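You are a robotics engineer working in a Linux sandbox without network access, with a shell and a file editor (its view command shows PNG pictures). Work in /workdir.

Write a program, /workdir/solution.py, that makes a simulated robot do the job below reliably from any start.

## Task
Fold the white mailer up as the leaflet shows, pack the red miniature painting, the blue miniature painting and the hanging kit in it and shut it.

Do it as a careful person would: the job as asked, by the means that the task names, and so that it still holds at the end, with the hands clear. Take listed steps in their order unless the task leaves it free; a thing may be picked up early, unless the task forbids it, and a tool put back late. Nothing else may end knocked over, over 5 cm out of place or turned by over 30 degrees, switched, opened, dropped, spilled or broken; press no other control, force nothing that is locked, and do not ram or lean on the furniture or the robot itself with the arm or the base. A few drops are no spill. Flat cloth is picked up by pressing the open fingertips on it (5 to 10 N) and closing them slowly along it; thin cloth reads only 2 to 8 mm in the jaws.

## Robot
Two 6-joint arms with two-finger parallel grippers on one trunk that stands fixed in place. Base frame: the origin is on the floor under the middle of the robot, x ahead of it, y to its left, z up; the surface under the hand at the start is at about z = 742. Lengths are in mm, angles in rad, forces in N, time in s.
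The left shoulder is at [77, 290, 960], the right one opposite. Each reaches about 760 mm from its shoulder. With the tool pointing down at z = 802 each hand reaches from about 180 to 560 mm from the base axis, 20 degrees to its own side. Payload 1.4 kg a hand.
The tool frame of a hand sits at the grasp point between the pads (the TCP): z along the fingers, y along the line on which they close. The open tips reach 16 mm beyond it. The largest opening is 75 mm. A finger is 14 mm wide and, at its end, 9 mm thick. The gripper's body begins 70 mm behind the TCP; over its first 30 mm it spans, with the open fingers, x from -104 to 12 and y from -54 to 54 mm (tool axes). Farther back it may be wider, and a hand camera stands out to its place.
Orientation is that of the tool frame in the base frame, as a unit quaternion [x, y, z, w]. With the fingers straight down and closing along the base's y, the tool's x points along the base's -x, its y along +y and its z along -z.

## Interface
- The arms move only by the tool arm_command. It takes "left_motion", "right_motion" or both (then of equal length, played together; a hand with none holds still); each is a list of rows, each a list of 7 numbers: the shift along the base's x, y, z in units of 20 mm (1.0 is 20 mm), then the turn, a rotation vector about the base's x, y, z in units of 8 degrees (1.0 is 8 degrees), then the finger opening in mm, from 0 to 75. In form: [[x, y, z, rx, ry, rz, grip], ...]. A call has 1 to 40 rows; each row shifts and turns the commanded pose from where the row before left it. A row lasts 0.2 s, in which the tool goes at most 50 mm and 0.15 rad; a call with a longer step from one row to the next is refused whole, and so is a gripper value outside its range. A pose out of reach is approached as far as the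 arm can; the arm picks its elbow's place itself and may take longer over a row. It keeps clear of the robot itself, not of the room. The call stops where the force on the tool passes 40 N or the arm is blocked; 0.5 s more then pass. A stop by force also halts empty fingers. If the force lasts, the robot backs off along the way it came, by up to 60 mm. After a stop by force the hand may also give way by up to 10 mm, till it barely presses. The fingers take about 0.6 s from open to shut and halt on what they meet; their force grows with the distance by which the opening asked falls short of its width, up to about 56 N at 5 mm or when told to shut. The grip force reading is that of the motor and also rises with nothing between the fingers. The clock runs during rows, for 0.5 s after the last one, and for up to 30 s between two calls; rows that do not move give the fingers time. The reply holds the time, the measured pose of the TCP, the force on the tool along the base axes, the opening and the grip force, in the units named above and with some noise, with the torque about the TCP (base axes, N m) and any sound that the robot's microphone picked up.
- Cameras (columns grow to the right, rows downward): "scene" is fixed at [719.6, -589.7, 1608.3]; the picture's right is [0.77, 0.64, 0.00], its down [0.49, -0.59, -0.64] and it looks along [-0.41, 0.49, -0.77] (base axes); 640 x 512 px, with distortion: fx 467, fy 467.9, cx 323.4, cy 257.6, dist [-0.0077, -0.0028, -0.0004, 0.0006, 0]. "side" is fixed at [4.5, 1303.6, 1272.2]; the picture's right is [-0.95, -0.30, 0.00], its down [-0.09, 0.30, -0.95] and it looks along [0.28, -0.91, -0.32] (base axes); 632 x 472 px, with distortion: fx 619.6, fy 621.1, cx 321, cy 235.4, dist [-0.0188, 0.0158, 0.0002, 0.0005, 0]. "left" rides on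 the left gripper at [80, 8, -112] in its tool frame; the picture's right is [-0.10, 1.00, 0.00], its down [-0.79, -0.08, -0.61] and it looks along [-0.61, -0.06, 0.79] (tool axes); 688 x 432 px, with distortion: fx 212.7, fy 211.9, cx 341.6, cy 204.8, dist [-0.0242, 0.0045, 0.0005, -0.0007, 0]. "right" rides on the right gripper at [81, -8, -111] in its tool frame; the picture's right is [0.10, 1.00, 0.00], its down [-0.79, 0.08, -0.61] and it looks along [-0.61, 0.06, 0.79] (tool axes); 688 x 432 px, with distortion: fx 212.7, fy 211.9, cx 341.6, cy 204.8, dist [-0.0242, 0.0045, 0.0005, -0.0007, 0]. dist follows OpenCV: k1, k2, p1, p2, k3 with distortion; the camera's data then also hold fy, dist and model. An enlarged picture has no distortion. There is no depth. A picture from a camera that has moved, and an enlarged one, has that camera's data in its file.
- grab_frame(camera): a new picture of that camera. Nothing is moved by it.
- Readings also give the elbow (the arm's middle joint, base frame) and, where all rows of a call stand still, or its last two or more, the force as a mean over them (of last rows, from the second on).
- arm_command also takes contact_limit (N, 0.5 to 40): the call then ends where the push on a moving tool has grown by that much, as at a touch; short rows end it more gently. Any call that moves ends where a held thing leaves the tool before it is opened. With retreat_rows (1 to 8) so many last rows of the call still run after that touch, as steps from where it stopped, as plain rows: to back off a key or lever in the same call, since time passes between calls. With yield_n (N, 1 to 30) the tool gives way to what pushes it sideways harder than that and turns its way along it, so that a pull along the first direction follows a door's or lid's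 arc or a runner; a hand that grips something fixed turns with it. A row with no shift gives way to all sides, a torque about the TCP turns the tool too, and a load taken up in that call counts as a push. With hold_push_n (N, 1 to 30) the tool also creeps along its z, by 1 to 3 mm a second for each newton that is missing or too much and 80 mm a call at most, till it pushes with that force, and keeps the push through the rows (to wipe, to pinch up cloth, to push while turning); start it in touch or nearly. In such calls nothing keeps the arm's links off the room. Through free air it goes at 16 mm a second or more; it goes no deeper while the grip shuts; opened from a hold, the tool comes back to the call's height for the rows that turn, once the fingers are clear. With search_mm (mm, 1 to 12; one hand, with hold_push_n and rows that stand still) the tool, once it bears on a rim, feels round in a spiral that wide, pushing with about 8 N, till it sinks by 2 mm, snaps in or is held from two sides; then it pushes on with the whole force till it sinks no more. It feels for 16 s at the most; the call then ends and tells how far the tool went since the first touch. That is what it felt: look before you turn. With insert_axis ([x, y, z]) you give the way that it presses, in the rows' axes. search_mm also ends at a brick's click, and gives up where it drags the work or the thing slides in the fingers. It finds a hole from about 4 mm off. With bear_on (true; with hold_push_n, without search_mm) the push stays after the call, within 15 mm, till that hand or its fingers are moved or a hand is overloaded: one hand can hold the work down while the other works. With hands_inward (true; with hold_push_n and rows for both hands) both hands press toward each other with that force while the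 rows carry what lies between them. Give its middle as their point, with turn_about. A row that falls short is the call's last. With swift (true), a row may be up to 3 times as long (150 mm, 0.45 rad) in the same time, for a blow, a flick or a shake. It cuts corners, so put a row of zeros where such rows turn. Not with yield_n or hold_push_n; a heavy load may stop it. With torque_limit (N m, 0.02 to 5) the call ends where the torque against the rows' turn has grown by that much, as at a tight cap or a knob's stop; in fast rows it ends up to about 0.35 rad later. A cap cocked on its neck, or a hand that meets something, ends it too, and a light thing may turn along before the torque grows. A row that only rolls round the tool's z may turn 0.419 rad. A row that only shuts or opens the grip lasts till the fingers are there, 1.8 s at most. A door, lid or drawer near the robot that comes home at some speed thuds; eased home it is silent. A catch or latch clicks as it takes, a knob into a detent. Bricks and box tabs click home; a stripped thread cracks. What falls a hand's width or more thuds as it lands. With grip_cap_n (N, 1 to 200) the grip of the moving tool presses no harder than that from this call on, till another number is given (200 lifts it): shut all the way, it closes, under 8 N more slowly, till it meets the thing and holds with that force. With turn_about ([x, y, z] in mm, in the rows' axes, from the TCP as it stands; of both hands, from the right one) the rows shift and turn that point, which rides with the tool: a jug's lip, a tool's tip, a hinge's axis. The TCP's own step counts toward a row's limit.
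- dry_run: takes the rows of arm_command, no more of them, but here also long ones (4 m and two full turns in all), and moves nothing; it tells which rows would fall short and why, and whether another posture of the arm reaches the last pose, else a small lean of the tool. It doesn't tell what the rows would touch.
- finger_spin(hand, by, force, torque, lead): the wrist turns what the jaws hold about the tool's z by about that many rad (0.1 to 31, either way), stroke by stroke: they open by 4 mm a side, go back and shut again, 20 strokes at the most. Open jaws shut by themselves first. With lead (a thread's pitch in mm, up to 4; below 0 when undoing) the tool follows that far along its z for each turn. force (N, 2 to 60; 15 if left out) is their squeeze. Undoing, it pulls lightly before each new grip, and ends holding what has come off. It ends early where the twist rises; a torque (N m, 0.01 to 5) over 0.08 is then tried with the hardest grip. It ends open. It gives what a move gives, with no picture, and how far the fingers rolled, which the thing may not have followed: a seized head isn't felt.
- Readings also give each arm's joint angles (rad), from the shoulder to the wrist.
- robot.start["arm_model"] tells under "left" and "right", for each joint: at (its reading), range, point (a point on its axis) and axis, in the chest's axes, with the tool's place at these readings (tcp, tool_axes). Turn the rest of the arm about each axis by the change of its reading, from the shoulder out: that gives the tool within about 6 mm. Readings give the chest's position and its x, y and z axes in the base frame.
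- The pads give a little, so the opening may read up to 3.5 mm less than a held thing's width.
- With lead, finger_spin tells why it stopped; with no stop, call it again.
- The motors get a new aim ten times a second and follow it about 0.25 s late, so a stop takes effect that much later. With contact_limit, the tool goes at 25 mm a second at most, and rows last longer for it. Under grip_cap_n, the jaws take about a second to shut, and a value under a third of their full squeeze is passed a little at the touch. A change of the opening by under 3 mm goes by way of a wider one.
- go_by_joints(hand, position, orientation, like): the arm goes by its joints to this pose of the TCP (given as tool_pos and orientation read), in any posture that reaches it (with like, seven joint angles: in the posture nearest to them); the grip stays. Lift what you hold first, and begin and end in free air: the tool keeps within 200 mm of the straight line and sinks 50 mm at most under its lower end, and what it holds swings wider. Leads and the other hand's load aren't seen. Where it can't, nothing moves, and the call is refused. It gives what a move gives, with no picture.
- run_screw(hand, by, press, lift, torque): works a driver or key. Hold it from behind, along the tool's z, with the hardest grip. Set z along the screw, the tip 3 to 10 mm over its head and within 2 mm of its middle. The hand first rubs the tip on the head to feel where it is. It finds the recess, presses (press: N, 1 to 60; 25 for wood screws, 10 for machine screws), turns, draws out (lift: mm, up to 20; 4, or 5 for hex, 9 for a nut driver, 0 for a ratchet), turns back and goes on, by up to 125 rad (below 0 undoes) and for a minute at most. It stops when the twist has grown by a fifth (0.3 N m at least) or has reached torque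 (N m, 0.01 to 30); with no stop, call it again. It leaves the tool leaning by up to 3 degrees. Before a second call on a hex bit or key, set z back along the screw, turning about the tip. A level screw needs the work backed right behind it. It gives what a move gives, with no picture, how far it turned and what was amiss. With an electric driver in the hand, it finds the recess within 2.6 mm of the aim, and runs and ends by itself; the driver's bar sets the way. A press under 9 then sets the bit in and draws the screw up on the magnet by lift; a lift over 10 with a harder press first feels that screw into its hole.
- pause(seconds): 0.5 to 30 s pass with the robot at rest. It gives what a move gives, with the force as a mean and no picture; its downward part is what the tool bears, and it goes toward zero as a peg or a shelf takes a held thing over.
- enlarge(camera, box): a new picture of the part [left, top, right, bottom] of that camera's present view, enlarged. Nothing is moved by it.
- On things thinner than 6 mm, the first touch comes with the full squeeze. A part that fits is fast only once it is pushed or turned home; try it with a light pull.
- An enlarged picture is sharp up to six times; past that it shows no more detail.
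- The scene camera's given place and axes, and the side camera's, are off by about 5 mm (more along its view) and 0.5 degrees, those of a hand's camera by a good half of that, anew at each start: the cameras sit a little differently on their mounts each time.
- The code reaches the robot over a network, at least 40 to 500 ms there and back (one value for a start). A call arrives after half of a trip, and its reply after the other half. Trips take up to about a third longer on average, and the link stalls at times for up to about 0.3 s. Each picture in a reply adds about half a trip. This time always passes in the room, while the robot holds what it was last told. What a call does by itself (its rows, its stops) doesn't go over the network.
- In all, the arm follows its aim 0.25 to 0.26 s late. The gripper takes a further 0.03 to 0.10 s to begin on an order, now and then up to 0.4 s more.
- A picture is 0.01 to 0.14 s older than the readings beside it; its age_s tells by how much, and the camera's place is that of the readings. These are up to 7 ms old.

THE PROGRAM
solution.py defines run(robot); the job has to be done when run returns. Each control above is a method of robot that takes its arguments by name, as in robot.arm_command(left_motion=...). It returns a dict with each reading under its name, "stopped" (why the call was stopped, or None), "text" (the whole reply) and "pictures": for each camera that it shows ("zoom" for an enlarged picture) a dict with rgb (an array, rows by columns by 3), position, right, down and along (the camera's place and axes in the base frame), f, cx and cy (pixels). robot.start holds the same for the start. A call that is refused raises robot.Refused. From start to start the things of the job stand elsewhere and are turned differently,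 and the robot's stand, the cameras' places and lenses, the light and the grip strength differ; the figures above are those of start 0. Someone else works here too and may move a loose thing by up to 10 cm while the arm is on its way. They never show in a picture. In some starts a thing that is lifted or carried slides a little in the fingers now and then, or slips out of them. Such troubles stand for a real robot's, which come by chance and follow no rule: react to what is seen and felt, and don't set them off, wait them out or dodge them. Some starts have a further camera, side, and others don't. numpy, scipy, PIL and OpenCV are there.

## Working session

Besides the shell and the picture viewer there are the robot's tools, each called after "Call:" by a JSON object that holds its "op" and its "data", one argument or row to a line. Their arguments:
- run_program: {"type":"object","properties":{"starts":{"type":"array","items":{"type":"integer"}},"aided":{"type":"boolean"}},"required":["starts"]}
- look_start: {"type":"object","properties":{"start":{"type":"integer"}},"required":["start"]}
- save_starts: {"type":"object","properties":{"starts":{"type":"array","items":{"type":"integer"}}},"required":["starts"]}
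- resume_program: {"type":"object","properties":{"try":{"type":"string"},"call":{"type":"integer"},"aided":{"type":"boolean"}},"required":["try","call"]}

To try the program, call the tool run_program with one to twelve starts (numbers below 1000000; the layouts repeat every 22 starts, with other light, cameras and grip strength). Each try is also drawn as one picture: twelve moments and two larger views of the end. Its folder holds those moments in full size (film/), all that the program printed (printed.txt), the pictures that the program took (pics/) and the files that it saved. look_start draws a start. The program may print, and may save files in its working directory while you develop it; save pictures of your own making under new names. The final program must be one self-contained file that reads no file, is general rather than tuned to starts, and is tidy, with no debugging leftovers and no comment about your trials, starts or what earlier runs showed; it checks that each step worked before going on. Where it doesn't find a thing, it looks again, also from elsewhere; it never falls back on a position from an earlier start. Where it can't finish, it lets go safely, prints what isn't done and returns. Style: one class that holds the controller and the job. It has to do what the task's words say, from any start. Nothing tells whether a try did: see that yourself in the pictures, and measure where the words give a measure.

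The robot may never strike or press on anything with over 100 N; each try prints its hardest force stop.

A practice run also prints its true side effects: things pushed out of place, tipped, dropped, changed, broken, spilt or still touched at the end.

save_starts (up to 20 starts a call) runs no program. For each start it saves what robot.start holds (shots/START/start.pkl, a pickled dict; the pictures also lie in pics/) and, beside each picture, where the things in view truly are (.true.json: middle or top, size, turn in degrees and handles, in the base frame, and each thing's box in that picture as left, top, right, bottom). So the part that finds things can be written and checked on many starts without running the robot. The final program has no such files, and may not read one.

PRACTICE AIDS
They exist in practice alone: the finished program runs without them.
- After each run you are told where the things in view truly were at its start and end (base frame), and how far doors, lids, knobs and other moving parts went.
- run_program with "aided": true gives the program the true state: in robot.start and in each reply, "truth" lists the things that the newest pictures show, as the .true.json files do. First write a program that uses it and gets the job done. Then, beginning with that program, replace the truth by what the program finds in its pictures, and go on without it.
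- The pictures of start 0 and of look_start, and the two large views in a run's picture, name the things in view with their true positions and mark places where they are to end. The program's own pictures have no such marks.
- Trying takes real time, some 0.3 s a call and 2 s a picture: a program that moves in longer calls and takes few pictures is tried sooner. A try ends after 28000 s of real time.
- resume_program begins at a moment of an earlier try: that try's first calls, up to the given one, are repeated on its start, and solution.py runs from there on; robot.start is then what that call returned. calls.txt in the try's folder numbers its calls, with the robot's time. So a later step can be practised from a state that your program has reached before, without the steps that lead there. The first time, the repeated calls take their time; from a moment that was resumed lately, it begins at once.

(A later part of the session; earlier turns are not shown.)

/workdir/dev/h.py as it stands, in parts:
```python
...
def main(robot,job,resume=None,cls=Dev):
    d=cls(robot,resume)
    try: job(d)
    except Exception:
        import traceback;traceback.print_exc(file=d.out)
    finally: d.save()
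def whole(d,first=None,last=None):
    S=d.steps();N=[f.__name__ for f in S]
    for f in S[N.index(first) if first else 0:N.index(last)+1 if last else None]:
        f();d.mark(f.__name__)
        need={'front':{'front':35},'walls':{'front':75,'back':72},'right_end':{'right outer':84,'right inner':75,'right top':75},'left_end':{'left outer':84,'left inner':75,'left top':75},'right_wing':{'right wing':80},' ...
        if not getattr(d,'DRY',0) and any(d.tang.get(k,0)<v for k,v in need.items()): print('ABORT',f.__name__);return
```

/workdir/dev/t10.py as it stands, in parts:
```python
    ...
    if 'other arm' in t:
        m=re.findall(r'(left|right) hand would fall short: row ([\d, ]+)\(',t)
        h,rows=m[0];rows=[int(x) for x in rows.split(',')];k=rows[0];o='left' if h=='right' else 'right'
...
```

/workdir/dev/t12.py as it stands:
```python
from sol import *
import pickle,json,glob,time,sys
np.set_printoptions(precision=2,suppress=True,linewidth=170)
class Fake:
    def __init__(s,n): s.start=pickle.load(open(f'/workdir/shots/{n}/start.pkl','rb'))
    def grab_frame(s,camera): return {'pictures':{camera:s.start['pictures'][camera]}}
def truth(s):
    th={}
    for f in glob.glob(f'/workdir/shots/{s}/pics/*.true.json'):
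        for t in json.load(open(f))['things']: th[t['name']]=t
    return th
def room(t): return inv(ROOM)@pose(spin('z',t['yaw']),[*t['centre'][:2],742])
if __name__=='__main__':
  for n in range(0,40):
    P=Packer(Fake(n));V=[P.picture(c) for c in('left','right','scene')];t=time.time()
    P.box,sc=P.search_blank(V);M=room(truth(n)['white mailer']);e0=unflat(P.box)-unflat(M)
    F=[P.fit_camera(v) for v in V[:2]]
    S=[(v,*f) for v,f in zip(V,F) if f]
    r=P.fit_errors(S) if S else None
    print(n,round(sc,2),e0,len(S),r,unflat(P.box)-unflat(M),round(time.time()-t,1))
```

```bash
cd /workdir; grep -v '!!' runs/085*/log.txt | sed 's/hand would fall short//g; s/another posture of the arm reaches the last pose//g;s/no clear posture reaches the last pose from here//g' | tr -s ' '| cut -c1-260 | awk 'NR%3==1'
```

```text
-8 left 4 2 [54.9 24.5 18.9] [-81.9 0. -57.4] [ 32.6 -11.4 -93.8] [-92.6 16.2 -34.2] left : row 7, 8, 15, 16, 17, 18 (row 7: the robot's body; short by 46.0 mm and 0.0 rad; )
-8 left 3 2 [52.1 24. 21.6] [-64.3 0. -76.6] [ 32.6 -11.4 -93.8] [-92.6 16.2 -34.2] left : row 6, 7, 8, 14, 15, 16, 17 (row 6: the robot's body; short by 46.0 mm and 0.0 rad; )
-8 left 3 2 [47.4 23. 21.3] [-34.2 0. -94. ] [ 32.6 -11.4 -93.8] [-92.6 16.2 -34.2] left : row 6, 7, 13, 14, 15, 16, 17 (row 6: the robot's body; short by 46.0 mm and 0.0 rad; )
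-8 left 4 2 [53. 29.7 19.5] [-77. -34.2 -53.9] [ 32.6 -11.4 -93.8] [-92.6 16.2 -34.2] left : row 7, 8, 15, 16, 17, 18 (row 7: the robot's body; short by 46.0 mm and 0.0 rad; )
-10 left 4 2 [54.9 24.5 20.3] [-81.9 0. -57.4] [ 12.7 -7.7 -98.9] [-97.3 18.2 -13.9] left : row 6, 7, 8, 9, 10, 11, 14, 15, 16, 17, 18 (row 6: the robot's body; short by 4.0 mm and 0.017 rad; )
-10 left 4 2 [50.4 29.2 21.3] [-60.4 -34.2 -72. ] [ 12.7 -7.7 -98.9] [-97.3 18.2 -13.9] left : row 7, 8, 9, 10, 11, 14, 15, 16, 17, 18 (row 7: the robot's body; short by 53.0 mm and 0.0 rad; )
-10 left 4 2 [53. 29.7 19.5] [-77. -34.2 -53.9] [ 12.7 -7.7 -98.9] [-97.3 18.2 -13.9] left : row 6, 7, 8, 9, 10, 11, 14, 15, 16, 17, 18 (row 6: the robot's body; short by 4.0 mm and 0.017 rad; )
-12 left 4 2 [53. 29.7 20.1] [-77. -34.2 -53.9] [-34.5 1.7 -93.8] [-91.9 19.7 34.2] left : row 6, 7, 8, 14, 15, 16, 17, 18 (row 6: the robot's body; short by 31.0 mm and 0.14 rad; )
-14 left 4 2 [54.9 24.5 20.3] [-81.9 0. -57.4] [ -9.6 -3.5 -99.5] [-97.7 19.5 8.7] left : row 6, 7, 8, 9, 14, 15, 16, 17, 18 (row 6: the robot's body; short by 21.0 mm and 0.087 rad; )
-14 left 4 2 [50.4 29.2 21.3] [-60.4 -34.2 -72. ] [ -9.6 -3.5 -99.5] [-97.7 19.5 8.7] left : row 6, 7, 8, 9, 14, 15, 16, 17, 18 (row 6: the robot's body; short by 20.0 mm and 0.087 rad; )
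-14 left 4 2 [53. 29.7 19.5] [-77. -34.2 -53.9] [ -9.6 -3.5 -99.5] [-97.7 19.5 8.7] left : row 6, 7, 8, 9, 14, 15, 16, 17, 18 (row 6: the robot's body; short by 21.0 mm and 0.087 rad; )
-14 left 3 2 [50.4 29.2 21.3] [-60.4 -34.2 -72. ] [-34.5 1.7 -93.8] [-91.9 19.7 34.2] left : row 5, 6, 7, 8, 13, 14, 15, 16, 17 (row 5: the robot's body; short by 29.0 mm and 0.14 rad; )
-17 left 3 2 [47.4 23. 21.3] [-34.2 0. -94. ] [ -9.6 -3.5 -99.5] [-97.7 19.5 8.7] left : row 5, 6, 7, 8, 13, 14, 15, 16, 17 (row 5: the robot's body; short by 20.0 mm and 0.087 rad; )
-19 right 4 2 [-55.1 25. 19.5] [ 77. -34.2 -53.9] [ 7.6 -6.8 -99.5] [ 97.9 -18.6 8.7] right : row 6, 7, 12, 13, 14, 15, 16, 17, 18 (row 6: the other arm; short by 63.0 mm and 0.157 rad; )
```

```bash
cd /workdir; grep "==" runs/084_start24/log.txt; cat > solution.py <<'EOF'
import sys; sys.path.insert(0,'/workdir/dev')
from h import *
def run(robot): main(robot,job,('084_start24','standard'))
def job(d):
    d.DATA=1;d.K=dict(X=(0,0,50),size=480)
    whole(d,'right_end')
EOF
```

```text
== ready call 77 t=147.2
== front call 106 t=223.2
== station call 112 t=241.5
== walls call 166 t=397.1
== standard call 201 t=459.5
== right ears call 230 t=524.9
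== right rolled call 256 t=574.9
== right_end call 300 t=667.4
```

Call:
{"op": "resume_program", "data": {
  "try": "084_start24",
  "call": 201,
  "aided": true
}}

```text
start 24: the program ran to its end; ended at 669 s after 95 calls; force stops 0; side effects: none; picture: runs/086_start24/film.png
truly, at the start (base frame, mm): white mailer middle [421.0, -37.0, 743.0], turned -51.0 degrees; red miniature painting middle [351.0, 448.0, 750.0], turned 153.0 degrees; white mailer inside top [424.0, -35.0, 745.0], turned -51.0 degrees; blue miniature painting middle [391.0, 265.0, 750.0], turned -55.0 degrees; hanging kit middle [412.0, -292.0, 750.0], turned -116.0 degrees; white mailer left front ear middle [277.0, -4.0, 743.0], turned to -0.0 degrees (shut 90.0, open 0.0); white mailer front wall middle [349.0, -95.0, 743.0], turned to 0.0 degrees (shut 90.0, open 0.0); white mailer left outer wall middle [340.0, 65.0, 743.0], turned to -0.0 degrees (shut 90.0, open 0.0); white mailer left wall top middle [315.0, 96.0, 743.0], turned to 0.0 degrees (shut 90.0, open 0.0); white mailer left inner wall middle [290.0, 126.0, 743.0], turned to 0.0 degrees (shut 90.0, open 0.0); white mailer right front ear middle [421.0, -184.0, 743.0], turned to -0.0 degrees (shut 90.0, open 0.0); white mailer left back ear middle [421.0, 110.0, 743.0], turned to 0.0 degrees (shut 90.0, open 0.0); white mailer back wall middle [494.0, 21.0, 743.0], turned to -0.0 degrees (shut 90.0, open 0.0); white mailer right outer wall middle [502.0, -139.0, 743.0], turned to -0.0 degrees (shut 90.0, open 0.0); white mailer right wall top middle [527.0, -170.0, 743.0], turned to 0.0 degrees (shut 90.0, open 0.0); white mailer left lid wing middle [496.0, 163.0, 743.0], turned to 0.0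 degrees (shut 90.0, open 0.0)
truly, at the end (base frame, mm): white mailer middle [397.0, 1.0, 743.0], turned -90.0 degrees; red miniature painting middle [351.0, 448.0, 750.0], turned 153.0 degrees; white mailer inside top [401.0, 1.0, 745.0], turned -90.0 degrees; blue miniature painting middle [466.0, 529.0, 750.0], turned -19.0 degrees; hanging kit middle [331.0, -530.0, 750.0], turned -159.0 degrees; white mailer right wall top middle [397.0, -136.0, 805.0], turned to 36.7 degrees (shut 90.0, open 0.0); white mailer left inner wall middle [397.0, 210.0, 746.0], turned to 1.0 degrees (shut 90.0, open 0.0); white mailer right inner wall middle [397.0, -102.0, 819.0], turned to 73.4 degrees (shut 90.0, open 0.0); white mailer right lid wing middle [465.0, -82.0, 873.0], turned to 89.0 degrees (shut 90.0, open 0.0); white mailer left front ear middle [331.0, 115.0, 778.0], turned to -16.4 degrees (shut 90.0, open 0.0); white mailer left wall top middle [397.0, 171.0, 744.0], turned to 0.9 degrees (shut 90.0, open 0.0); white mailer right front ear middle [322.0, -109.0, 777.0], turned to -40.0 degrees (shut 90.0, open 0.0); white mailer left lid wing middle [491.0, 110.0, 865.0], turned to 0.2 degrees (shut 90.0, open 0.0); white mailer right outer wall middle [397.0, -115.0, 773.0], turned to 53.0 degrees (shut 90.0, open 0.0); white mailer left outer wall middle [397.0, 131.0, 744.0], turned to 0.6 degrees (shut 90.0, open 0.0); white mailer right back ear middle [440.0, -91.0, 785.0], turned to 85.2 degrees (shut 90.0, open 0.0)
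truly, parts that move: white mailer left front ear turns from 90 (shut) to 0 (open) degrees: -0 at the start, -33.6 to -0 on the way, -16.4 at the end; white mailer front wall turns from 90 (shut) to 0 (open) degrees: 0 at the start, 0 to 149.8 on the way, 85.8 at the end; white mailer left outer wall turns from 90 (shut) to 0 (open) degrees: -0 at the start, -0 to 8.8 on the way, 0.6 at the end; white mailer left wall top turns from 90 (shut) to 0 (open) degrees: 0 at the start, 0 to 2.4 on the way, 0.9 at the end; white mailer left inner wall turns from 90 (shut) to 0 (open) degrees: 0 at the start, 0 to 1.7 on the way, 1 at the end; white mailer right front ear turns from 90 (shut) to 0 (open) degrees: -0 at the start, -72.2 to 0.8 on the way, -40 at the end; white mailer left back ear turns from 90 (shut) to 0 (open) degrees: 0 at the start, -41.3 to 0.1 on the way, -16.9 at the end; white mailer back wall turns from 90 (shut) to 0 (open) degrees: -0 at the start, -0 to 151.4 on the way, 72.3 at the end
```

```bash
cd /workdir; python3 dev/lg.py 086 | cut -c1-130
```

```text
##### 086_start24
resumed standard 201 [np.float64(0.2), np.float64(0.8)]
#0 grabbed lfe=-16 F=87 rfe=-16 lbe=-21 B=82 rbe=-21 d[3,0,0]  
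#1 back ear over F=90 B=62 rbe=146 rw=103 d[-6,6,3] tilt2 
#2 back ear set F=88 lbe=-18 B=72 rbe=85 d[-5,5,3]  
#3 front ear over F=86 rfe=-10 d[-18,21,5]  
#4 front ear set F=84 rfe=-8 d[-20,27,4]  
#5 nudged rw=59 d[-18,26,4]  
== right ears call 230 t=516.3
#6 down F=87 rfe=-11 B=76 lo=3 li=2 ro=10 rt=7 ri=6 d[7,4,0] tilt3 
#7 up rfe=-48 B=79 ro=83 rt=15 rbe=88 rw=93 d[6,5,0] tilt3 
#8 side 15 rfe=-64 ro=90 ri=4 rbe=90 rw=116 d[6,5,0] tilt3 
#9 side 32 rfe=-72 ro=92 rt=31 ri=11 rbe=99 rw=142 d[5,5,0] tilt2 
#10 side 55 B=75 rt=53 rbe=101 rw=103 d[5,4,0] tilt2 
#11 side 80 rt=64 ri=15 rbe=104 rw=119 d[5,4,0] tilt2 
#12 side 100 lo=0 rt=69 ri=22 rbe=108 rw=127 d[3,4,0]  
#13 side 118 F=85 rt=67 ri=32 rw=130 d[3,4,0]  
#14 side 137 rfe=-58 ro=88 rt=59 ri=68 rbe=89 rw=133 d[3,4,0]  
#15 side 157 rt=57 ri=72 L=4 rw=140 d[3,4,0]  
== right rolled call 254 t=574.6
#16 squeezed rfe=-65 ro=90 rt=45 ri=104 L=-2 d[3,4,0]  
#17 stroked rfe=-70 rt=43 ri=111 rbe=94 rw=145 d[3,4,0]  
#18 squeezed rw=147 d[3,4,-1]  
#19 stroked B=77 rt=51 ri=115 rbe=92 rw=153 d[3,4,-1]  
#20 squeezed rfe=-67 B=79 rbe=90 rw=149 lo=2 d[9,-1,-2] tilt2 
#21 stroked lo=0 rt=55 ri=122 d[10,-3,-3]  
#22 squeezed rfe=-70 rt=57 rw=147 d[8,-1,-2] tilt1 
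#23 stroked B=81 rt=61 ri=118 rw=149 d[8,-2,-2]  
 locked False
#24 seating rfe=-40 B=68 ro=52 rt=37 ri=78 rbe=86 L=2 rw=91 d[7,1,-1]  
#25 seated ri=73 rw=89 d[7,1,-1]  
#32 look B=72 d[6,2,-1]  
== right_end call 296 t=667.6
ABORT right_end
```

```bash
cd /workdir; cat dev/dp.py dev/pl.py | cut -c1-220; for r in 081 084; do python3 dev/lg.py $r "" "" n B,rw,lw,rbe,lbe | grep -E "back ear over" ; done | cut -c1-100; python3 dev/view.py 086 0,1,2 3 600
```

```text
from pl import *
import pl
from scipy.ndimage import maximum_filter
def dp(steps,axes,f,cap=22,size=3):
    """f(step,params)->dict of clearances; best path on a grid"""
    shape=[len(a) for a in axes];C=[];W=[]
    for s in steps:
        c=np.zeros(shape);w={}
        for idx in np.ndindex(*shape):
            r=f(s,[a[i] for a,i in zip(axes,idx)]);c[idx]=-99 if 'ik' in r else min(r.values());w[idx]=r
        C.append(c);W.append(w)
    cost=[np.exp(-np.clip(c,-30,cap)/4) for c in C];acc=[cost[0]]
    for c in cost[1:]: acc.append(c-maximum_filter(-acc[-1],size,mode='nearest'))
    idx=np.unravel_index(acc[-1].argmin(),shape);path=[idx]
    for a in acc[-2::-1]:
        k=size//2;cand=[j for j in itertools.product(*[range(max(0,i-k),min(n,i+k+1)) for i,n in zip(idx,shape)])]
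        idx=min(cand,key=lambda j:a[j]+1e-4*np.abs(np.subtract(j,idx)).sum());path.append(idx)
    for s,idx,w in zip(steps,path[::-1],W): print(s,[a[i] for a,i in zip(axes,idx)],brief(w[idx],cap))
def lead(G,name,bend,M):
    """how much farther from the panel the upper finger is than the tip"""
    X=carry(G,P.finger_points(0,5));X=X[carry(inv(G),X)[:,2]<-10]
    return pdist(P.panel_poses(bend)[name],PANELS[name][3],X).min()
from t12 import *
from h import sh
P=Packer(Fake(0));aim=P.aim
def pdist(F,o,X):
    Y=(X-F[:3,3])@F[:3,:3];o=np.array(o,float);e=np.roll(o,-1,0)-o
    d=Y[:,None,:2]-o[None];t=np.clip((d*e).sum(2)/(e*e).sum(1),0,1)
    dd=np.linalg.norm(d-t[...,None]*e,axis=2).min(1)
    a=o[None];b=np.roll(o,-1,0)[None];y=Y[:,None,1];x=Y[:,None,0]
    cr=((a[...,1]>y)!=(b[...,1]>y))&(x<a[...,0]+(y-a[...,1])*(b[...,0]-a[...,0])/(b[...,1]-a[...,1]+1e-9))
    ins=cr.sum(1)%2==1
    return np.hypot(np.where(ins,0,dd),Y[:,2])-1.4
LONG={sh(k):k for k in PANELS}
def bends(a):
    b=dict.fromkeys(PANELS,0.)
    for k,v in a.items():
        for kk in ([k] if k in LONG else ['l'+k,'r'+k]): b[LONG[kk]]=v
    return b
CY=385
def check(h,G,w,ang={},other=None,skip=(),M=None):
    M=flat(0,CY) if M is None else M;H=P.hull(h,M@G,w)
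    if H is None:return {'ik':-1}
    q=P.inverse(h,M@G)[0];rg=P.chain[h]['range']
    F=P.panel_poses(bends(ang));out={'slab':P.trunk_gap(H)-18,'lim':np.degrees(np.minimum(q-rg[:,0],rg[:,1]-q).min()-.06)*3}
    H['fingers']=(carry(M@G,P.finger_points(w,4)),0)
    out['table']=min(p[:,2].min()-r for k,(p,r) in H.items() if k!='fingers')
    z=H['fingers'][0][:,2].min()
    if z<-2: out['tipz']=z
    for k in PANELS:
        if sh(k) in skip or abs(F[k][2,2]-1)<1e-6:continue
        d,j=min((pdist(M@F[k],PANELS[k][3],p).min()-r,j) for j,(p,r) in H.items());out[sh(k)+'/'+j[:3]]=d
    if other is not None:
        O=P.hull(OTHER[h],M@other[0],other[1]);out['oth']=-99 if O is None else P.gap(H,O)-15
    return out
def brief(c,lim=12): return ' '.join(f'{k}:{v:.0f}' for k,v in c.items() if v<lim) or 'ok'
def scan(f,a,b,ok=10):
    print('     '+''.join(f'{j:>10}' for j in b))
    for i in a:
        row=''
        for j in b:
            c=f(i,j);k=min(c,key=c.get);row+=f"{'.' if k=='ik' else 'ok' if c[k]>ok else k[:7]+str(round(c[k])):>10}"
        print(f'{i:>5}'+row)
#86 back ear over rbe=168 B=75 lbe=-23  
#118 back ear over rbe=90 B=83 lbe=172 d[2,2,-1]  
#79 back ear over lbe=-22 B=75 rbe=167  
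#104 back ear over lbe=172 B=83 rbe=90 rw=-1 d[2,1,-1]  
#76 back ear over lbe=-25 B=62 rbe=149 rw=101 d[-10,6,3] tilt2 
#107 back ear over lbe=168 rw=91 B=69 rbe=81 d[5,-1,-1]  
#75 back ear over lbe=1 B=2 rw=1 rbe=2 d[-8,-16,-1] tilt3 
#104 back ear over lw=1 lbe=2 B=2 rw=1 rbe=1 d[9,-9,-1] tilt2 
#87 back ear over rbe=169 B=74 lbe=-20 d[0,2,0]  
#122 back ear over rbe=90 B=69 rw=1 lbe=167 d[7,-1,0]  
#87 back ear over rbe=168 B=74 lbe=-20  
#75 back ear over lbe=-21 B=74 rbe=163 d[-8,1,2]  
#91 back ear over lbe=-22 B=74 rbe=167  
#79 back ear over lbe=-21 rbe=170 B=74  
```

View /tmp/v.png

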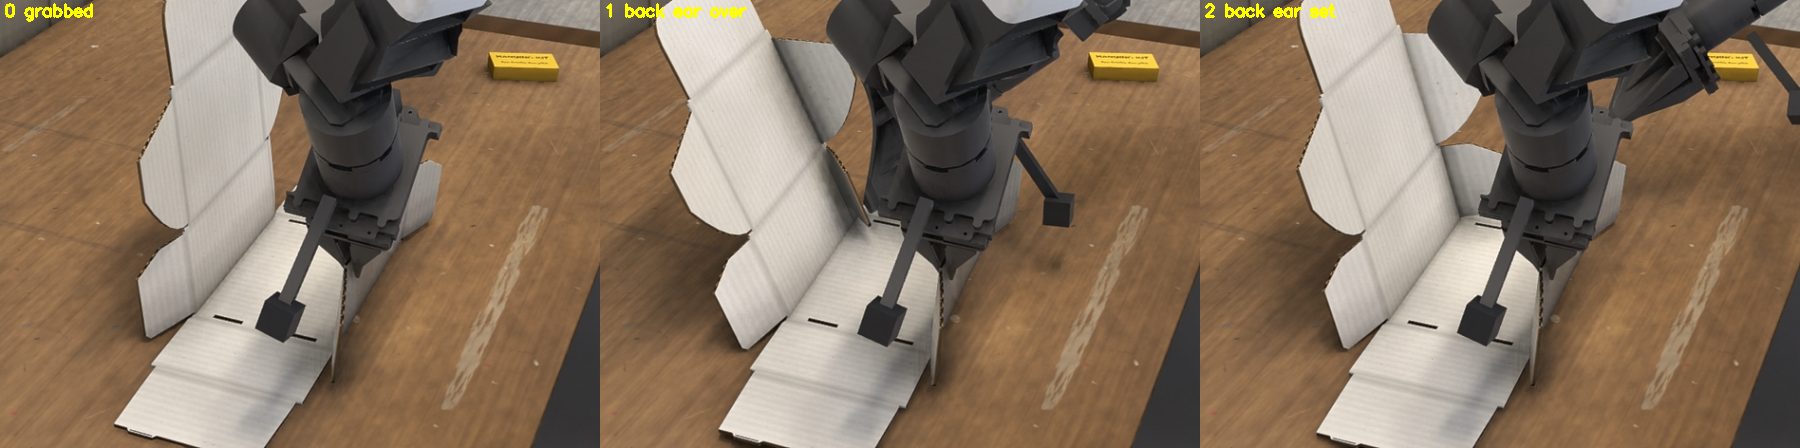

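```bash
cd /workdir; ls; wc -l src/*.py dev/*.py; cat solution.py
```

```text
dev
pics
runs
shots
solution.py
src
start0
summ.py
v
w
   127 src/a_head.py
   297 src/b_ctl.py
   198 src/c_eye.py
    39 src/d_cal.py
   386 src/e_fold.py
   103 src/e_goods.py
   109 src/f_lid.py
    66 src/g_job.py
    65 dev/card.py
    46 dev/col.py
    22 dev/dp.py
    46 dev/dry.py
    43 dev/geo.py
   105 dev/h.py
    25 dev/lg.py
    93 dev/lib.py
    14 dev/lidlog.py
     3 dev/mk.py
     8 dev/off.py
    13 dev/outl.py
    41 dev/pl.py
    18 dev/rect.py
    94 dev/rig.py
  1325 dev/sol.py
     8 dev/t1.py
    14 dev/t10.py
     9 dev/t11.py
    20 dev/t12.py
    33 dev/t13.py
    11 dev/t14.py
    16 dev/t15.py
    27 dev/t16.py
    17 dev/t17.py
    12 dev/t18.py
    13 dev/t19.py
    13 dev/t2.py
    20 dev/t20.py
    15 dev/t21.py
     4 dev/t22.py
    14 dev/t23.py
    16 dev/t24.py
    16 dev/t25.py
    16 dev/t26.py
    22 dev/t27.py
    13 dev/t28.py
     5 dev/t29.py
    27 dev/t3.py
    14 dev/t4.py
    17 dev/t5.py
    28 dev/t6.py
    19 dev/t7.py
    14 dev/t8.py
    17 dev/t9.py
    22 dev/view.py
  3778 total
import sys; sys.path.insert(0,'/workdir/dev')
from h import *
def run(robot): main(robot,job,('084_start24','standard'))
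def job(d):
    d.DATA=1;d.K=dict(X=(0,0,50),size=480)
    whole(d,'right_end')
```

```bash
cd /workdir; cat src/a_head.py src/b_ctl.py
```

```text
"""Folds the white mailer, packs the two paintings and the hanging kit into it and shuts it.

Room frame: x to the robot's right, y ahead of it, z up from the table (mm, degrees).
Mailer frame: origin under the middle of its floor, x to its right wall, y to its back wall.
"""
import itertools
import re
from collections import namedtuple

import cv2
import numpy as np
from scipy.ndimage import map_coordinates
from scipy.signal import fftconvolve
from scipy.spatial.distance import cdist
from scipy.spatial.transform import Rotation


def rot(vector):
    return cv2.Rodrigues(np.array(vector, float))[0]


def unrot(matrix):
    return Rotation.from_matrix(matrix[:3, :3]).as_rotvec()


def spin(axis, degrees):
    return rot(np.eye(3)['xyz'.index(axis)] * np.radians(degrees))


def pose(turn, place):
    matrix = np.eye(4)
    matrix[:3, :3], matrix[:3, 3] = turn, place
    return matrix


def flat(x, y, heading=0.0):
    """A pose on the table."""
    return pose(spin('z', heading), (x, y, 0))


def up(height):
    return pose(np.eye(3), (0, 0, height))


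def unflat(matrix):
    return np.array([matrix[0, 3], matrix[1, 3], np.degrees(np.arctan2(matrix[1, 0], matrix[0, 0]))])


def carry(matrix, points):
    return np.asarray(points, float) @ matrix[:3, :3].T + matrix[:3, 3]


def polar(radius, degrees):
    return radius * np.array([np.cos(np.radians(degrees)), np.sin(np.radians(degrees))])


def wrap(degrees, period=360):
    return (degrees + period / 2) % period - period / 2


def refine(misses, guess, rounds, soft):
    """Least squares that heeds misses beyond `soft` less and less. Gives the fit, its misses and its weight matrix."""
    guess = np.array(guess, float)
    for _ in range(rounds):
        now = misses(guess)
        heed = 1 / np.sqrt(1 + (now / soft) ** 2)
        slopes = np.array([(misses(guess + 0.01 * unit) - now) * 100 * heed for unit in np.eye(len(guess))])
        weight = slopes @ slopes.T + 1e-6 * np.eye(len(guess))
        guess -= np.linalg.solve(weight, slopes @ (now * heed))
    return guess, misses(guess), weight


def mirrored(half):
    return half + [(-x, y) for x, y in half[::-1] if x]


inv = np.linalg.inv
norm = np.linalg.norm

HANDS = ('left', 'right')
SIGN = {'left': -1, 'right': 1}
OTHER = {'left': 'right', 'right': 'left'}
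ROOM = pose(spin('z', -90), (0, 0, 742))  # the room frame in the robot's base frame
JOINTS = [0, 1, 3, 4, 5, 6]
SPRINGS = np.array([80, 80, 80, 10, 10, 10])  # stiffness of the joints, N m per rad
FRICTION = np.radians([.15, .35, .22, .25, .23, .2])  # the lag that their friction causes
DOWN = np.array([[0., -1, 0], [-1, 0, 0], [0, 0, -1]])  # fingers down, camera toward the robot
TIP = 16.0  # from the TCP to the fingertips
PAD = 8.4  # thickness of a fingertip
CARD = 2.8
WALL = 73.0

# The blank, panel by panel: parent, a point of the crease, its axis, outline when flat.
PANELS = {
    'floor': (None, (0, 0), (1, 0), mirrored([(93.5, -56.5), (93.5, 56.5)])),
    'front': ('floor', (0, -56.5), (-1, 0), mirrored(
        [(0, -118.6), (5.4, -120), (9.6, -124), (11.1, -129.6), (90.3, -129.6), (90.3, -56.5)])),
    'back': ('floor', (0, 56.5), (1, 0), mirrored([(90.3, 56.5), (90.3, 130.2)])),
    'lid': ('back', (0, 130), (1, 0), mirrored([(82.6, 130), (82.6, 240.5)])),
    'flap': ('lid', (0, 240.5), (1, 0), mirrored(
        [(77.3, 240.5), (77.3, 286.3), (76, 293), (71.3, 300.7), (64, 305.6), (55, 307.3)]))}
SIDE_PANELS = {
    'front ear': ('front', 90, [(90, -127.5), (117.5, -125.8), (142.2, -111.8), (142.2, -64.2), (138.3, -60.3),
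                                (90, -60.3)]),
    'back ear': ('back', 90, [(90, 60.3), (138.3, 60.3), (142.2, 64.2), (142.2, 111.8), (117.5, 125.8), (90, 127.5)]),
    'outer': ('floor', 93.5, [(93.5, -58), (166.5, -58), (166.5, 58), (93.5, 58)]),
    'top': ('outer', 166.5, [(166.5, -53.7), (173, -53.7), (173, 53.7), (166.5, 53.7)]),
    'inner': ('top', 173, [(173, -53.5), (244, -50.7), (244, -41), (247, -38.5), (247, -21), (244, -18.5),
                           (244, 18.5), (247, 21), (247, 38.5), (244, 41), (244, 50.7), (173, 53.5)]),
    'wing': ('lid', 82.6, [(82.6, 132.8), (92.7, 134.3), (105, 139), (113, 144), (121, 150.6), (135, 164.8),
                           (146, 179.6), (145.8, 210.8), (82.6, 233.6)])}
PANELS.update({
    f'{hand} {name}': (f'{hand} {parent}' if parent in SIDE_PANELS else parent, (SIGN[hand] * crease, 0),
                       (0, -SIGN[hand]), [(SIGN[hand] * x, y) for x, y in outline][::SIGN[hand]])
    for hand in HANDS for name, (parent, crease, outline) in SIDE_PANELS.items()})
LID_PANELS = ['lid', 'flap', 'left wing', 'right wing']

# A stop on a hand's way: pose, opening, the force to push with, and where that force acts
# (how far across the jaws, and how far behind the fingertips).
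Stop = namedtuple('Stop', 'pose opening push across behind', defaults=(None, (0, 0, 0), 0.0, 0.0))

# What is packed, in this order: size, and colour (hue, its spread, least saturation).
GOODS = {'red miniature painting': ((75, 52, 16), (0, 16, 110)),
         'blue miniature painting': ((75, 52, 16), (217, 25, 80)),
         'hanging kit': ((70, 44, 16), (50, 10, 130))}


class Failure(Exception):
    """A step cannot be done."""


class Packer:
    """The controller of both arms, their eyes, and the job."""

    def __init__(self, robot):
        self.robot = robot
        self.reading = {key: value for key, value in robot.start.items() if key != 'pictures'}
        self.chain = {hand: self.read_chain(robot.start, hand) for hand in HANDS}
        self.errors = {hand: np.zeros(24) for hand in HANDS}
        self.command = {hand: self.read_pose(hand) for hand in HANDS}
        self.grip = {hand: min(75.0, self.reading[f'{hand}_width']) for hand in HANDS}
        self.droop = {hand: np.zeros(6) for hand in HANDS}
        self.adrift = set()  # hands whose call ended early, so that their commanded pose is known only roughly
        self.box = None  # the mailer's pose
        self.bend = dict.fromkeys(PANELS, 0.0)  # the angle of each panel's crease
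        self.goods = {}
        self.clicks = 0

    # ------------------------------------------------------------ kinematics

    @staticmethod
    def read_chain(start, hand):
        model = start['arm_model'][hand]
        chest = inv(ROOM) @ pose(np.eye(3), start['chest position'])
        axes = np.array(model['axis'], float)[JOINTS] @ chest[:3, :3].T
        tool = pose(Rotation.from_matrix(np.array(model['tool_axes']).T).as_matrix(), model['tcp'])
        return {'at': np.array(model['at'])[JOINTS], 'range': np.array(model['range'])[JOINTS],
                'points': carry(chest, np.array(model['point'])[JOINTS]),
                'axes': axes / norm(axes, axis=1)[:, None], 'tool': chest @ tool}

    def forward(self, hand, joints):
        """The tool's pose, the joints' axes and a point on each, as the motors have them."""
        chain, link, axes, points = self.chain[hand], np.eye(4), [], []
        for axis, point, angle in zip(chain['axes'], chain['points'], joints - chain['at']):
            axes.append(link[:3, :3] @ axis)
            points.append(carry(link, point))
            turn = rot(axis * angle)
            link = link @ pose(turn, point - turn @ point)
        return link @ chain['tool'], np.array(axes), np.array(points)

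    def inverse(self, hand, goal, joints=None):
        """Joint angles for a pose, and the miss that is left."""
        limits = self.chain[hand]['range']
        joints = np.array([0.5, 0.5, 1.4, 1.0, 1.55, 0.5]) if joints is None else joints.copy()
        for _ in range(60):
            tool, axes, points = self.forward(hand, joints)
            miss = np.r_[goal[:3, 3] - tool[:3, 3], 200 * unrot(goal[:3, :3] @ tool[:3, :3].T)]
            if norm(miss) < 0.05:
                break
            jacobian = np.vstack([np.cross(axes, tool[:3, 3] - points).T, 200 * axes.T])
            step = np.linalg.solve(jacobian.T @ jacobian + 25 * np.eye(6), jacobian.T @ miss)
            before = joints
            joints = np.clip(joints + step * min(1, 0.4 / np.abs(step).max()), limits[:, 0] + .06, limits[:, 1] - .06)
            if np.abs(joints - before).max() < 1e-4:
                break
        return joints, norm(miss)

    def true_pose(self, hand, joints, errors=None):
        """The tool's pose with the joints' offsets, their sag and the shoulder's misplacement."""
        errors = self.errors[hand] if errors is None else errors
        tool, axes, points = self.forward(hand, joints)
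        order = np.arange(6)[:, None]
        levers = (carry(tool, (-44, 0, -110)) - points + (order < 3) * (points[3] - points)
                  + (order < 2) * 1.3 * (points[2] - points))
        load = (axes * np.cross(levers, (0, 0, -1))).sum(1) / 100
        turn, middle = rot(np.radians(errors[12:15])), np.array([0, 400, 0])
        shoulder = pose(turn, middle - turn @ middle + errors[15:18])
        return shoulder @ self.forward(hand, joints + np.radians(errors[:6] + errors[6:12] * load))[0]

    def read_pose(self, hand):
        turn = Rotation.from_quat(self.reading[f'{hand}_orientation']).as_matrix()
        return inv(ROOM) @ pose(turn, self.reading[f'{hand}_tool_pos'])

    def read_joints(self, hand):
        return self.inverse(hand, self.read_pose(hand), np.array(self.reading[f'{hand}_joint angles'])[JOINTS])[0]

    def where(self, hand):
        return self.true_pose(hand, self.read_joints(hand))

    def motor_joints(self, hand, goal):
        """The readings at which the tool truly is at the goal, or as near as it gets, and the miss."""
        joints, asked = None, goal
        for _ in range(3):
            joints, miss = self.inverse(hand, asked, joints)
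            asked = goal @ inv(self.true_pose(hand, joints)) @ self.forward(hand, joints)[0]
        return joints, miss

    def wind_up(self, hand, joints, push, across, behind):
        """How far beyond their angles the soft joints must be sent for a fingertip to push with a force."""
        tool, axes, points = self.forward(hand, joints)
        return np.cross(axes, carry(tool, (0, -SIGN[hand] * across, TIP - behind)) - points) @ push / 1000 / SPRINGS

    def order_pose(self, hand, joints):
        limits = self.chain[hand]['range']
        return self.forward(hand, np.clip(joints, limits[:, 0] + .06, limits[:, 1] - .06))[0]

    def wound(self, hand, stop):
        """The pose that a hand is sent to for a stop."""
        joints = self.inverse(hand, stop.pose)[0]
        return self.order_pose(hand, joints + self.wind_up(hand, joints, stop.push, stop.across, stop.behind))

    @staticmethod
    def aim(hand, place, lean=0.0, pitch=0.0, roll=0.0, across=0.0, back=0.0):
        """A tool pose, written for the right hand and mirrored for the left.

        The fingertips point inward by lean and ahead by pitch; roll turns the camera outward. The point that
        comes to the place lies level with the tips, `across` from the middle of the jaws (outward at roll 0)
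        and `back` toward the camera.
        """
        turn = spin('y', lean) @ spin('x', pitch) @ spin('z', roll) @ DOWN
        goal = pose(turn, np.array(place, float) - turn @ (back, -across, TIP))
        return goal if hand == 'right' else np.diag([-1., 1, 1, 1]) @ goal @ np.diag([1., -1, 1, 1])

    @staticmethod
    def finger_points(opening, spacing=9):
        points = []
        for z in np.arange(TIP, -67, -spacing):
            slope = np.interp(-z, (-16, 15, 37, 49), (-6, -35, -59, -98))
            thick = np.interp(-z, (-16, 55), (PAD, 21))
            points += [(x, side * (opening / 2 + depth), z) for side in (-1, 1) for depth in (0, thick)
                       for x in np.linspace(slope, 6, int((6 - slope) / spacing) + 2)]
        return np.array(points)

    def hull(self, hand, goal, opening):
        """The arm at a pose as parts made of balls (middles, radius); None if it is out of reach."""
        joints, miss = self.inverse(hand, goal)
        if miss > 1:
            return None
        _, axes, points = self.forward(hand, joints)

        def block(low, high):
            return carry(goal, list(itertools.product(*(np.linspace(a, b, int((b - a) / 15) + 2)
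                                                        for a, b in zip(low, high)))))

        return {'fingers': (carry(goal, self.finger_points(opening)), 0),
                'body': (block((-101, -51, -97), (9, 51, -73)), 4),
                'camera': (block((76, -17, -134), (100, 17, -110)), 4),
                'bracket': (carry(goal, np.linspace((-20, 0, -150), (80, 0, -135), 8)), 10),
                'motor': (carry(goal, np.linspace((-44, 0, -110), (-44, 0, -200), 7)), 32),
                'wrist': (np.r_[np.linspace(points[4] - 20 * axes[4], points[4], 3),
                                np.linspace(points[3] - 20 * axes[3], points[3] + 20 * axes[3], 4)], 35),
                'forearm': (np.linspace(points[2], points[3], 12), 30)}

    @staticmethod
    def gap(one, other):
        """The distance between two hulls."""
        return min(cdist(a, b).min() - r - s for a, r in one.values() for b, s in other.values())

    @staticmethod
    def trunk_gap(hull):
        low, high = np.array([-400, -110, 98]), np.array([400, 145, 131])
        return min(norm(np.maximum(0, np.maximum(low - points, points - high)), axis=1).min() - radius
                   for part, (points, radius) in hull.items() if part != 'forearm')

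    def margin(self, hand, goal, opening=0):
        """How much room an arm has at a pose: to the trunk, to the table and to its joints' ends."""
        hull = self.hull(hand, goal, opening)
        if hull is None:
            return -99.0
        joints, (low, high) = self.inverse(hand, goal)[0], self.chain[hand]['range'].T
        return min(self.trunk_gap(hull) - 18, 3 * np.degrees(np.minimum(joints - low, high - joints).min() - .06),
                   *(points[:, 2].min() - radius for part, (points, radius) in hull.items() if part != 'fingers'))

    # ------------------------------------------------------------ motion

    def call(self, control, **arguments):
        reply = getattr(self.robot, control)(**arguments)
        self.reading.update({key: value for key, value in reply.items() if key != 'pictures'})
        self.clicks += reply['text'].count('click')
        return reply

    def rows(self, hand, stops, step, turn):
        """The rows that lead through the stops, each with the number of its stop."""
        rows, here, grip = [], self.command[hand], self.grip[hand]
        for number, (goal, opening) in enumerate(stops):
            grip = grip if opening is None else opening
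            shift = ROOM[:3, :3] @ (goal[:3, 3] - here[:3, 3])
            twist = ROOM[:3, :3] @ unrot(goal[:3, :3] @ here[:3, :3].T)
            count = int(max(1, np.ceil(norm(shift) / step), np.ceil(norm(twist) / turn)))
            row = [*(shift / count / 20).tolist(), *(np.degrees(twist) / count / 8).tolist(), float(grip)]
            rows += [(row, number)] * count
            here = goal
        return rows

    def play(self, stops, step=30, turn=0.13, **options):
        """Takes the motors through their stops; False if the call ended early.

        Card that leaves the jaws ends a call too, and then the hands go on to the stops that are left.
        """
        rows = {hand: self.rows(hand, path, step, turn) for hand, path in stops.items()}
        count = max(map(len, rows.values()))
        rows = {hand: part + [([0.0] * 6 + part[-1][0][6:], part[-1][1])] * (count - len(part))
                for hand, part in rows.items()}
        for first in range(0, count, 40):
            motions = {f'{hand}_motion': [row for row, _ in part[first:first + 40]] for hand, part in rows.items()}
            reply = self.call('arm_command', **motions, **options)
            short = re.search(r'\(row (\d+):[^)]*short by', reply['text'])
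            ended = short or re.search(r'row (\d+)', reply['stopped'] or '')
            done = min(count, first + (int(ended[1]) if ended else 40))
            for hand, part in rows.items():
                for row, _ in part[first:done]:
                    twist, shift = np.radians(row[3:6]) * 8 @ ROOM[:3, :3], 20 * np.array(row[:3]) @ ROOM[:3, :3]
                    self.command[hand] = pose(rot(twist) @ self.command[hand][:3, :3], self.command[hand][:3, 3] + shift)
                    self.grip[hand] = row[6]
                if reply['stopped']:
                    self.command[hand] = self.read_pose(hand)
            if short or reply['stopped']:
                self.adrift |= set(stops)
                return 'left the tool' in (reply['stopped'] or '') and self.play(
                    {hand: path[rows[hand][done - 1][1]:] for hand, path in stops.items()}, step, turn, **options)
        return True

    def orders(self, hand, path, frame=np.eye(4)):
        """For each stop: the joint angles that are wanted, those to be sent to get them, and the opening."""
        orders, before = [], self.read_joints(hand)
        for stop in path if isinstance(path, list) else [path]:
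            stop = Stop(*stop) if isinstance(stop, tuple) else Stop(stop)
            wanted, miss = self.motor_joints(hand, frame @ stop.pose)
            if miss > 30:
                raise Failure(f'a place is out of reach of the {hand} hand')
            wind_up = self.wind_up(hand, wanted, frame[:3, :3] @ stop.push, stop.across, stop.behind)
            orders.append((wanted, wanted + self.lag(hand, wanted - before) + wind_up, stop.opening))
            before = wanted
        return orders

    def move(self, paths, frame=np.eye(4), settle=0, **options):
        """Moves hands through true poses, given in the frame. A stop is a pose or a Stop."""
        orders = {hand: self.orders(hand, path, frame) for hand, path in paths.items()}
        arrived = self.play({hand: [(self.order_pose(hand, sent), opening) for _, sent, opening in part]
                             for hand, part in orders.items()}, **options)
        for _ in range(settle):
            late = {}
            for hand, (*_, (wanted, sent, _)) in orders.items():
                if norm((self.forward(hand, wanted)[0] - self.read_pose(hand))[:3, 3]) > 1.2:
                    sent += wanted - self.read_joints(hand)
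                    late[hand] = [(self.order_pose(hand, sent), None)]
            arrived = arrived and (not late or self.play(late))
        return arrived

    def way(self, hand, stop, frame=np.eye(4)):
        """Stops on the straight way to a goal, with the wrist turning as its joints allow."""
        stop = Stop(*stop) if isinstance(stop, tuple) else Stop(stop)
        here, goal = self.where(hand), frame @ stop.pose
        start, end = self.read_joints(hand), self.motor_joints(hand, goal)[0]
        return [Stop(pose(self.true_pose(hand, start + share * (end - start))[:3, :3],
                          here[:3, 3] + share * (goal - here)[:3, 3]), stop.opening)
                for share in np.linspace(0, 1, int(np.abs(end - start).max() / 0.8) + 2)[1:]]

    def travel(self, goals, frame=np.eye(4), **options):
        """Takes free hands straight to their goals."""
        for hand in goals:
            expected = self.order_pose(hand, self.read_joints(hand) + self.droop[hand])
            if hand in self.adrift or norm((expected - self.command[hand])[:3, 3]) > 8:
                self.anchor(hand)
        return self.move({hand: self.way(hand, stop, frame) for hand, stop in goals.items()},
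                         step=45, turn=0.14, **options)

    def can_do(self, *turns):
        """Asks the robot whether the hands could take these turns, each a hand and its stops, one after the other."""
        motions = {f'{hand}_motion': [] for hand in HANDS}
        for hand, path in turns:
            try:
                stops = [(self.order_pose(hand, sent), 0) for _, sent, _ in self.orders(hand, path)]
            except Failure:
                return False
            rows = [row for row, _ in self.rows(hand, stops, 1000, 3)]
            motions[f'{hand}_motion'] += rows
            motions[f'{OTHER[hand]}_motion'] += [[0.0] * 7] * len(rows)
        return 'short' not in self.call('dry_run', **motions)['text']

    def lag(self, hand, travel):
        """By how much the joints, held back by friction and weight, end short of their orders."""
        return self.droop[hand] + FRICTION * np.tanh(travel / 0.004)

    def anchor(self, hand):
        """Orders a free hand to its own place in absolute terms, so that its commanded pose is known exactly."""
        goal = self.order_pose(hand, self.read_joints(hand) + self.droop[hand])
        place = ROOM @ goal
        self.call('go_by_joints', hand=hand, position=place[:3, 3].tolist(),
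                  orientation=Rotation.from_matrix(place[:3, :3]).as_quat().tolist(),
                  like=self.reading[f'{hand}_joint angles'])
        self.command[hand] = goal
        self.adrift -= {hand}

    def shift(self, offsets, opening=None, **options):
        """Moves hands by offsets in the room, from where they were last sent."""
        return self.play({hand: [(pose(np.eye(3), offset) @ self.command[hand], opening)]
                          for hand, offset in offsets.items()}, **options)

    def jaws(self, hand, opening, force=200):
        """Opens or shuts the jaws and tells how wide they then are."""
        self.play({hand: [(self.command[hand], opening)] * 2}, grip_cap_n=force)
        return self.reading[f'{hand}_width']
```

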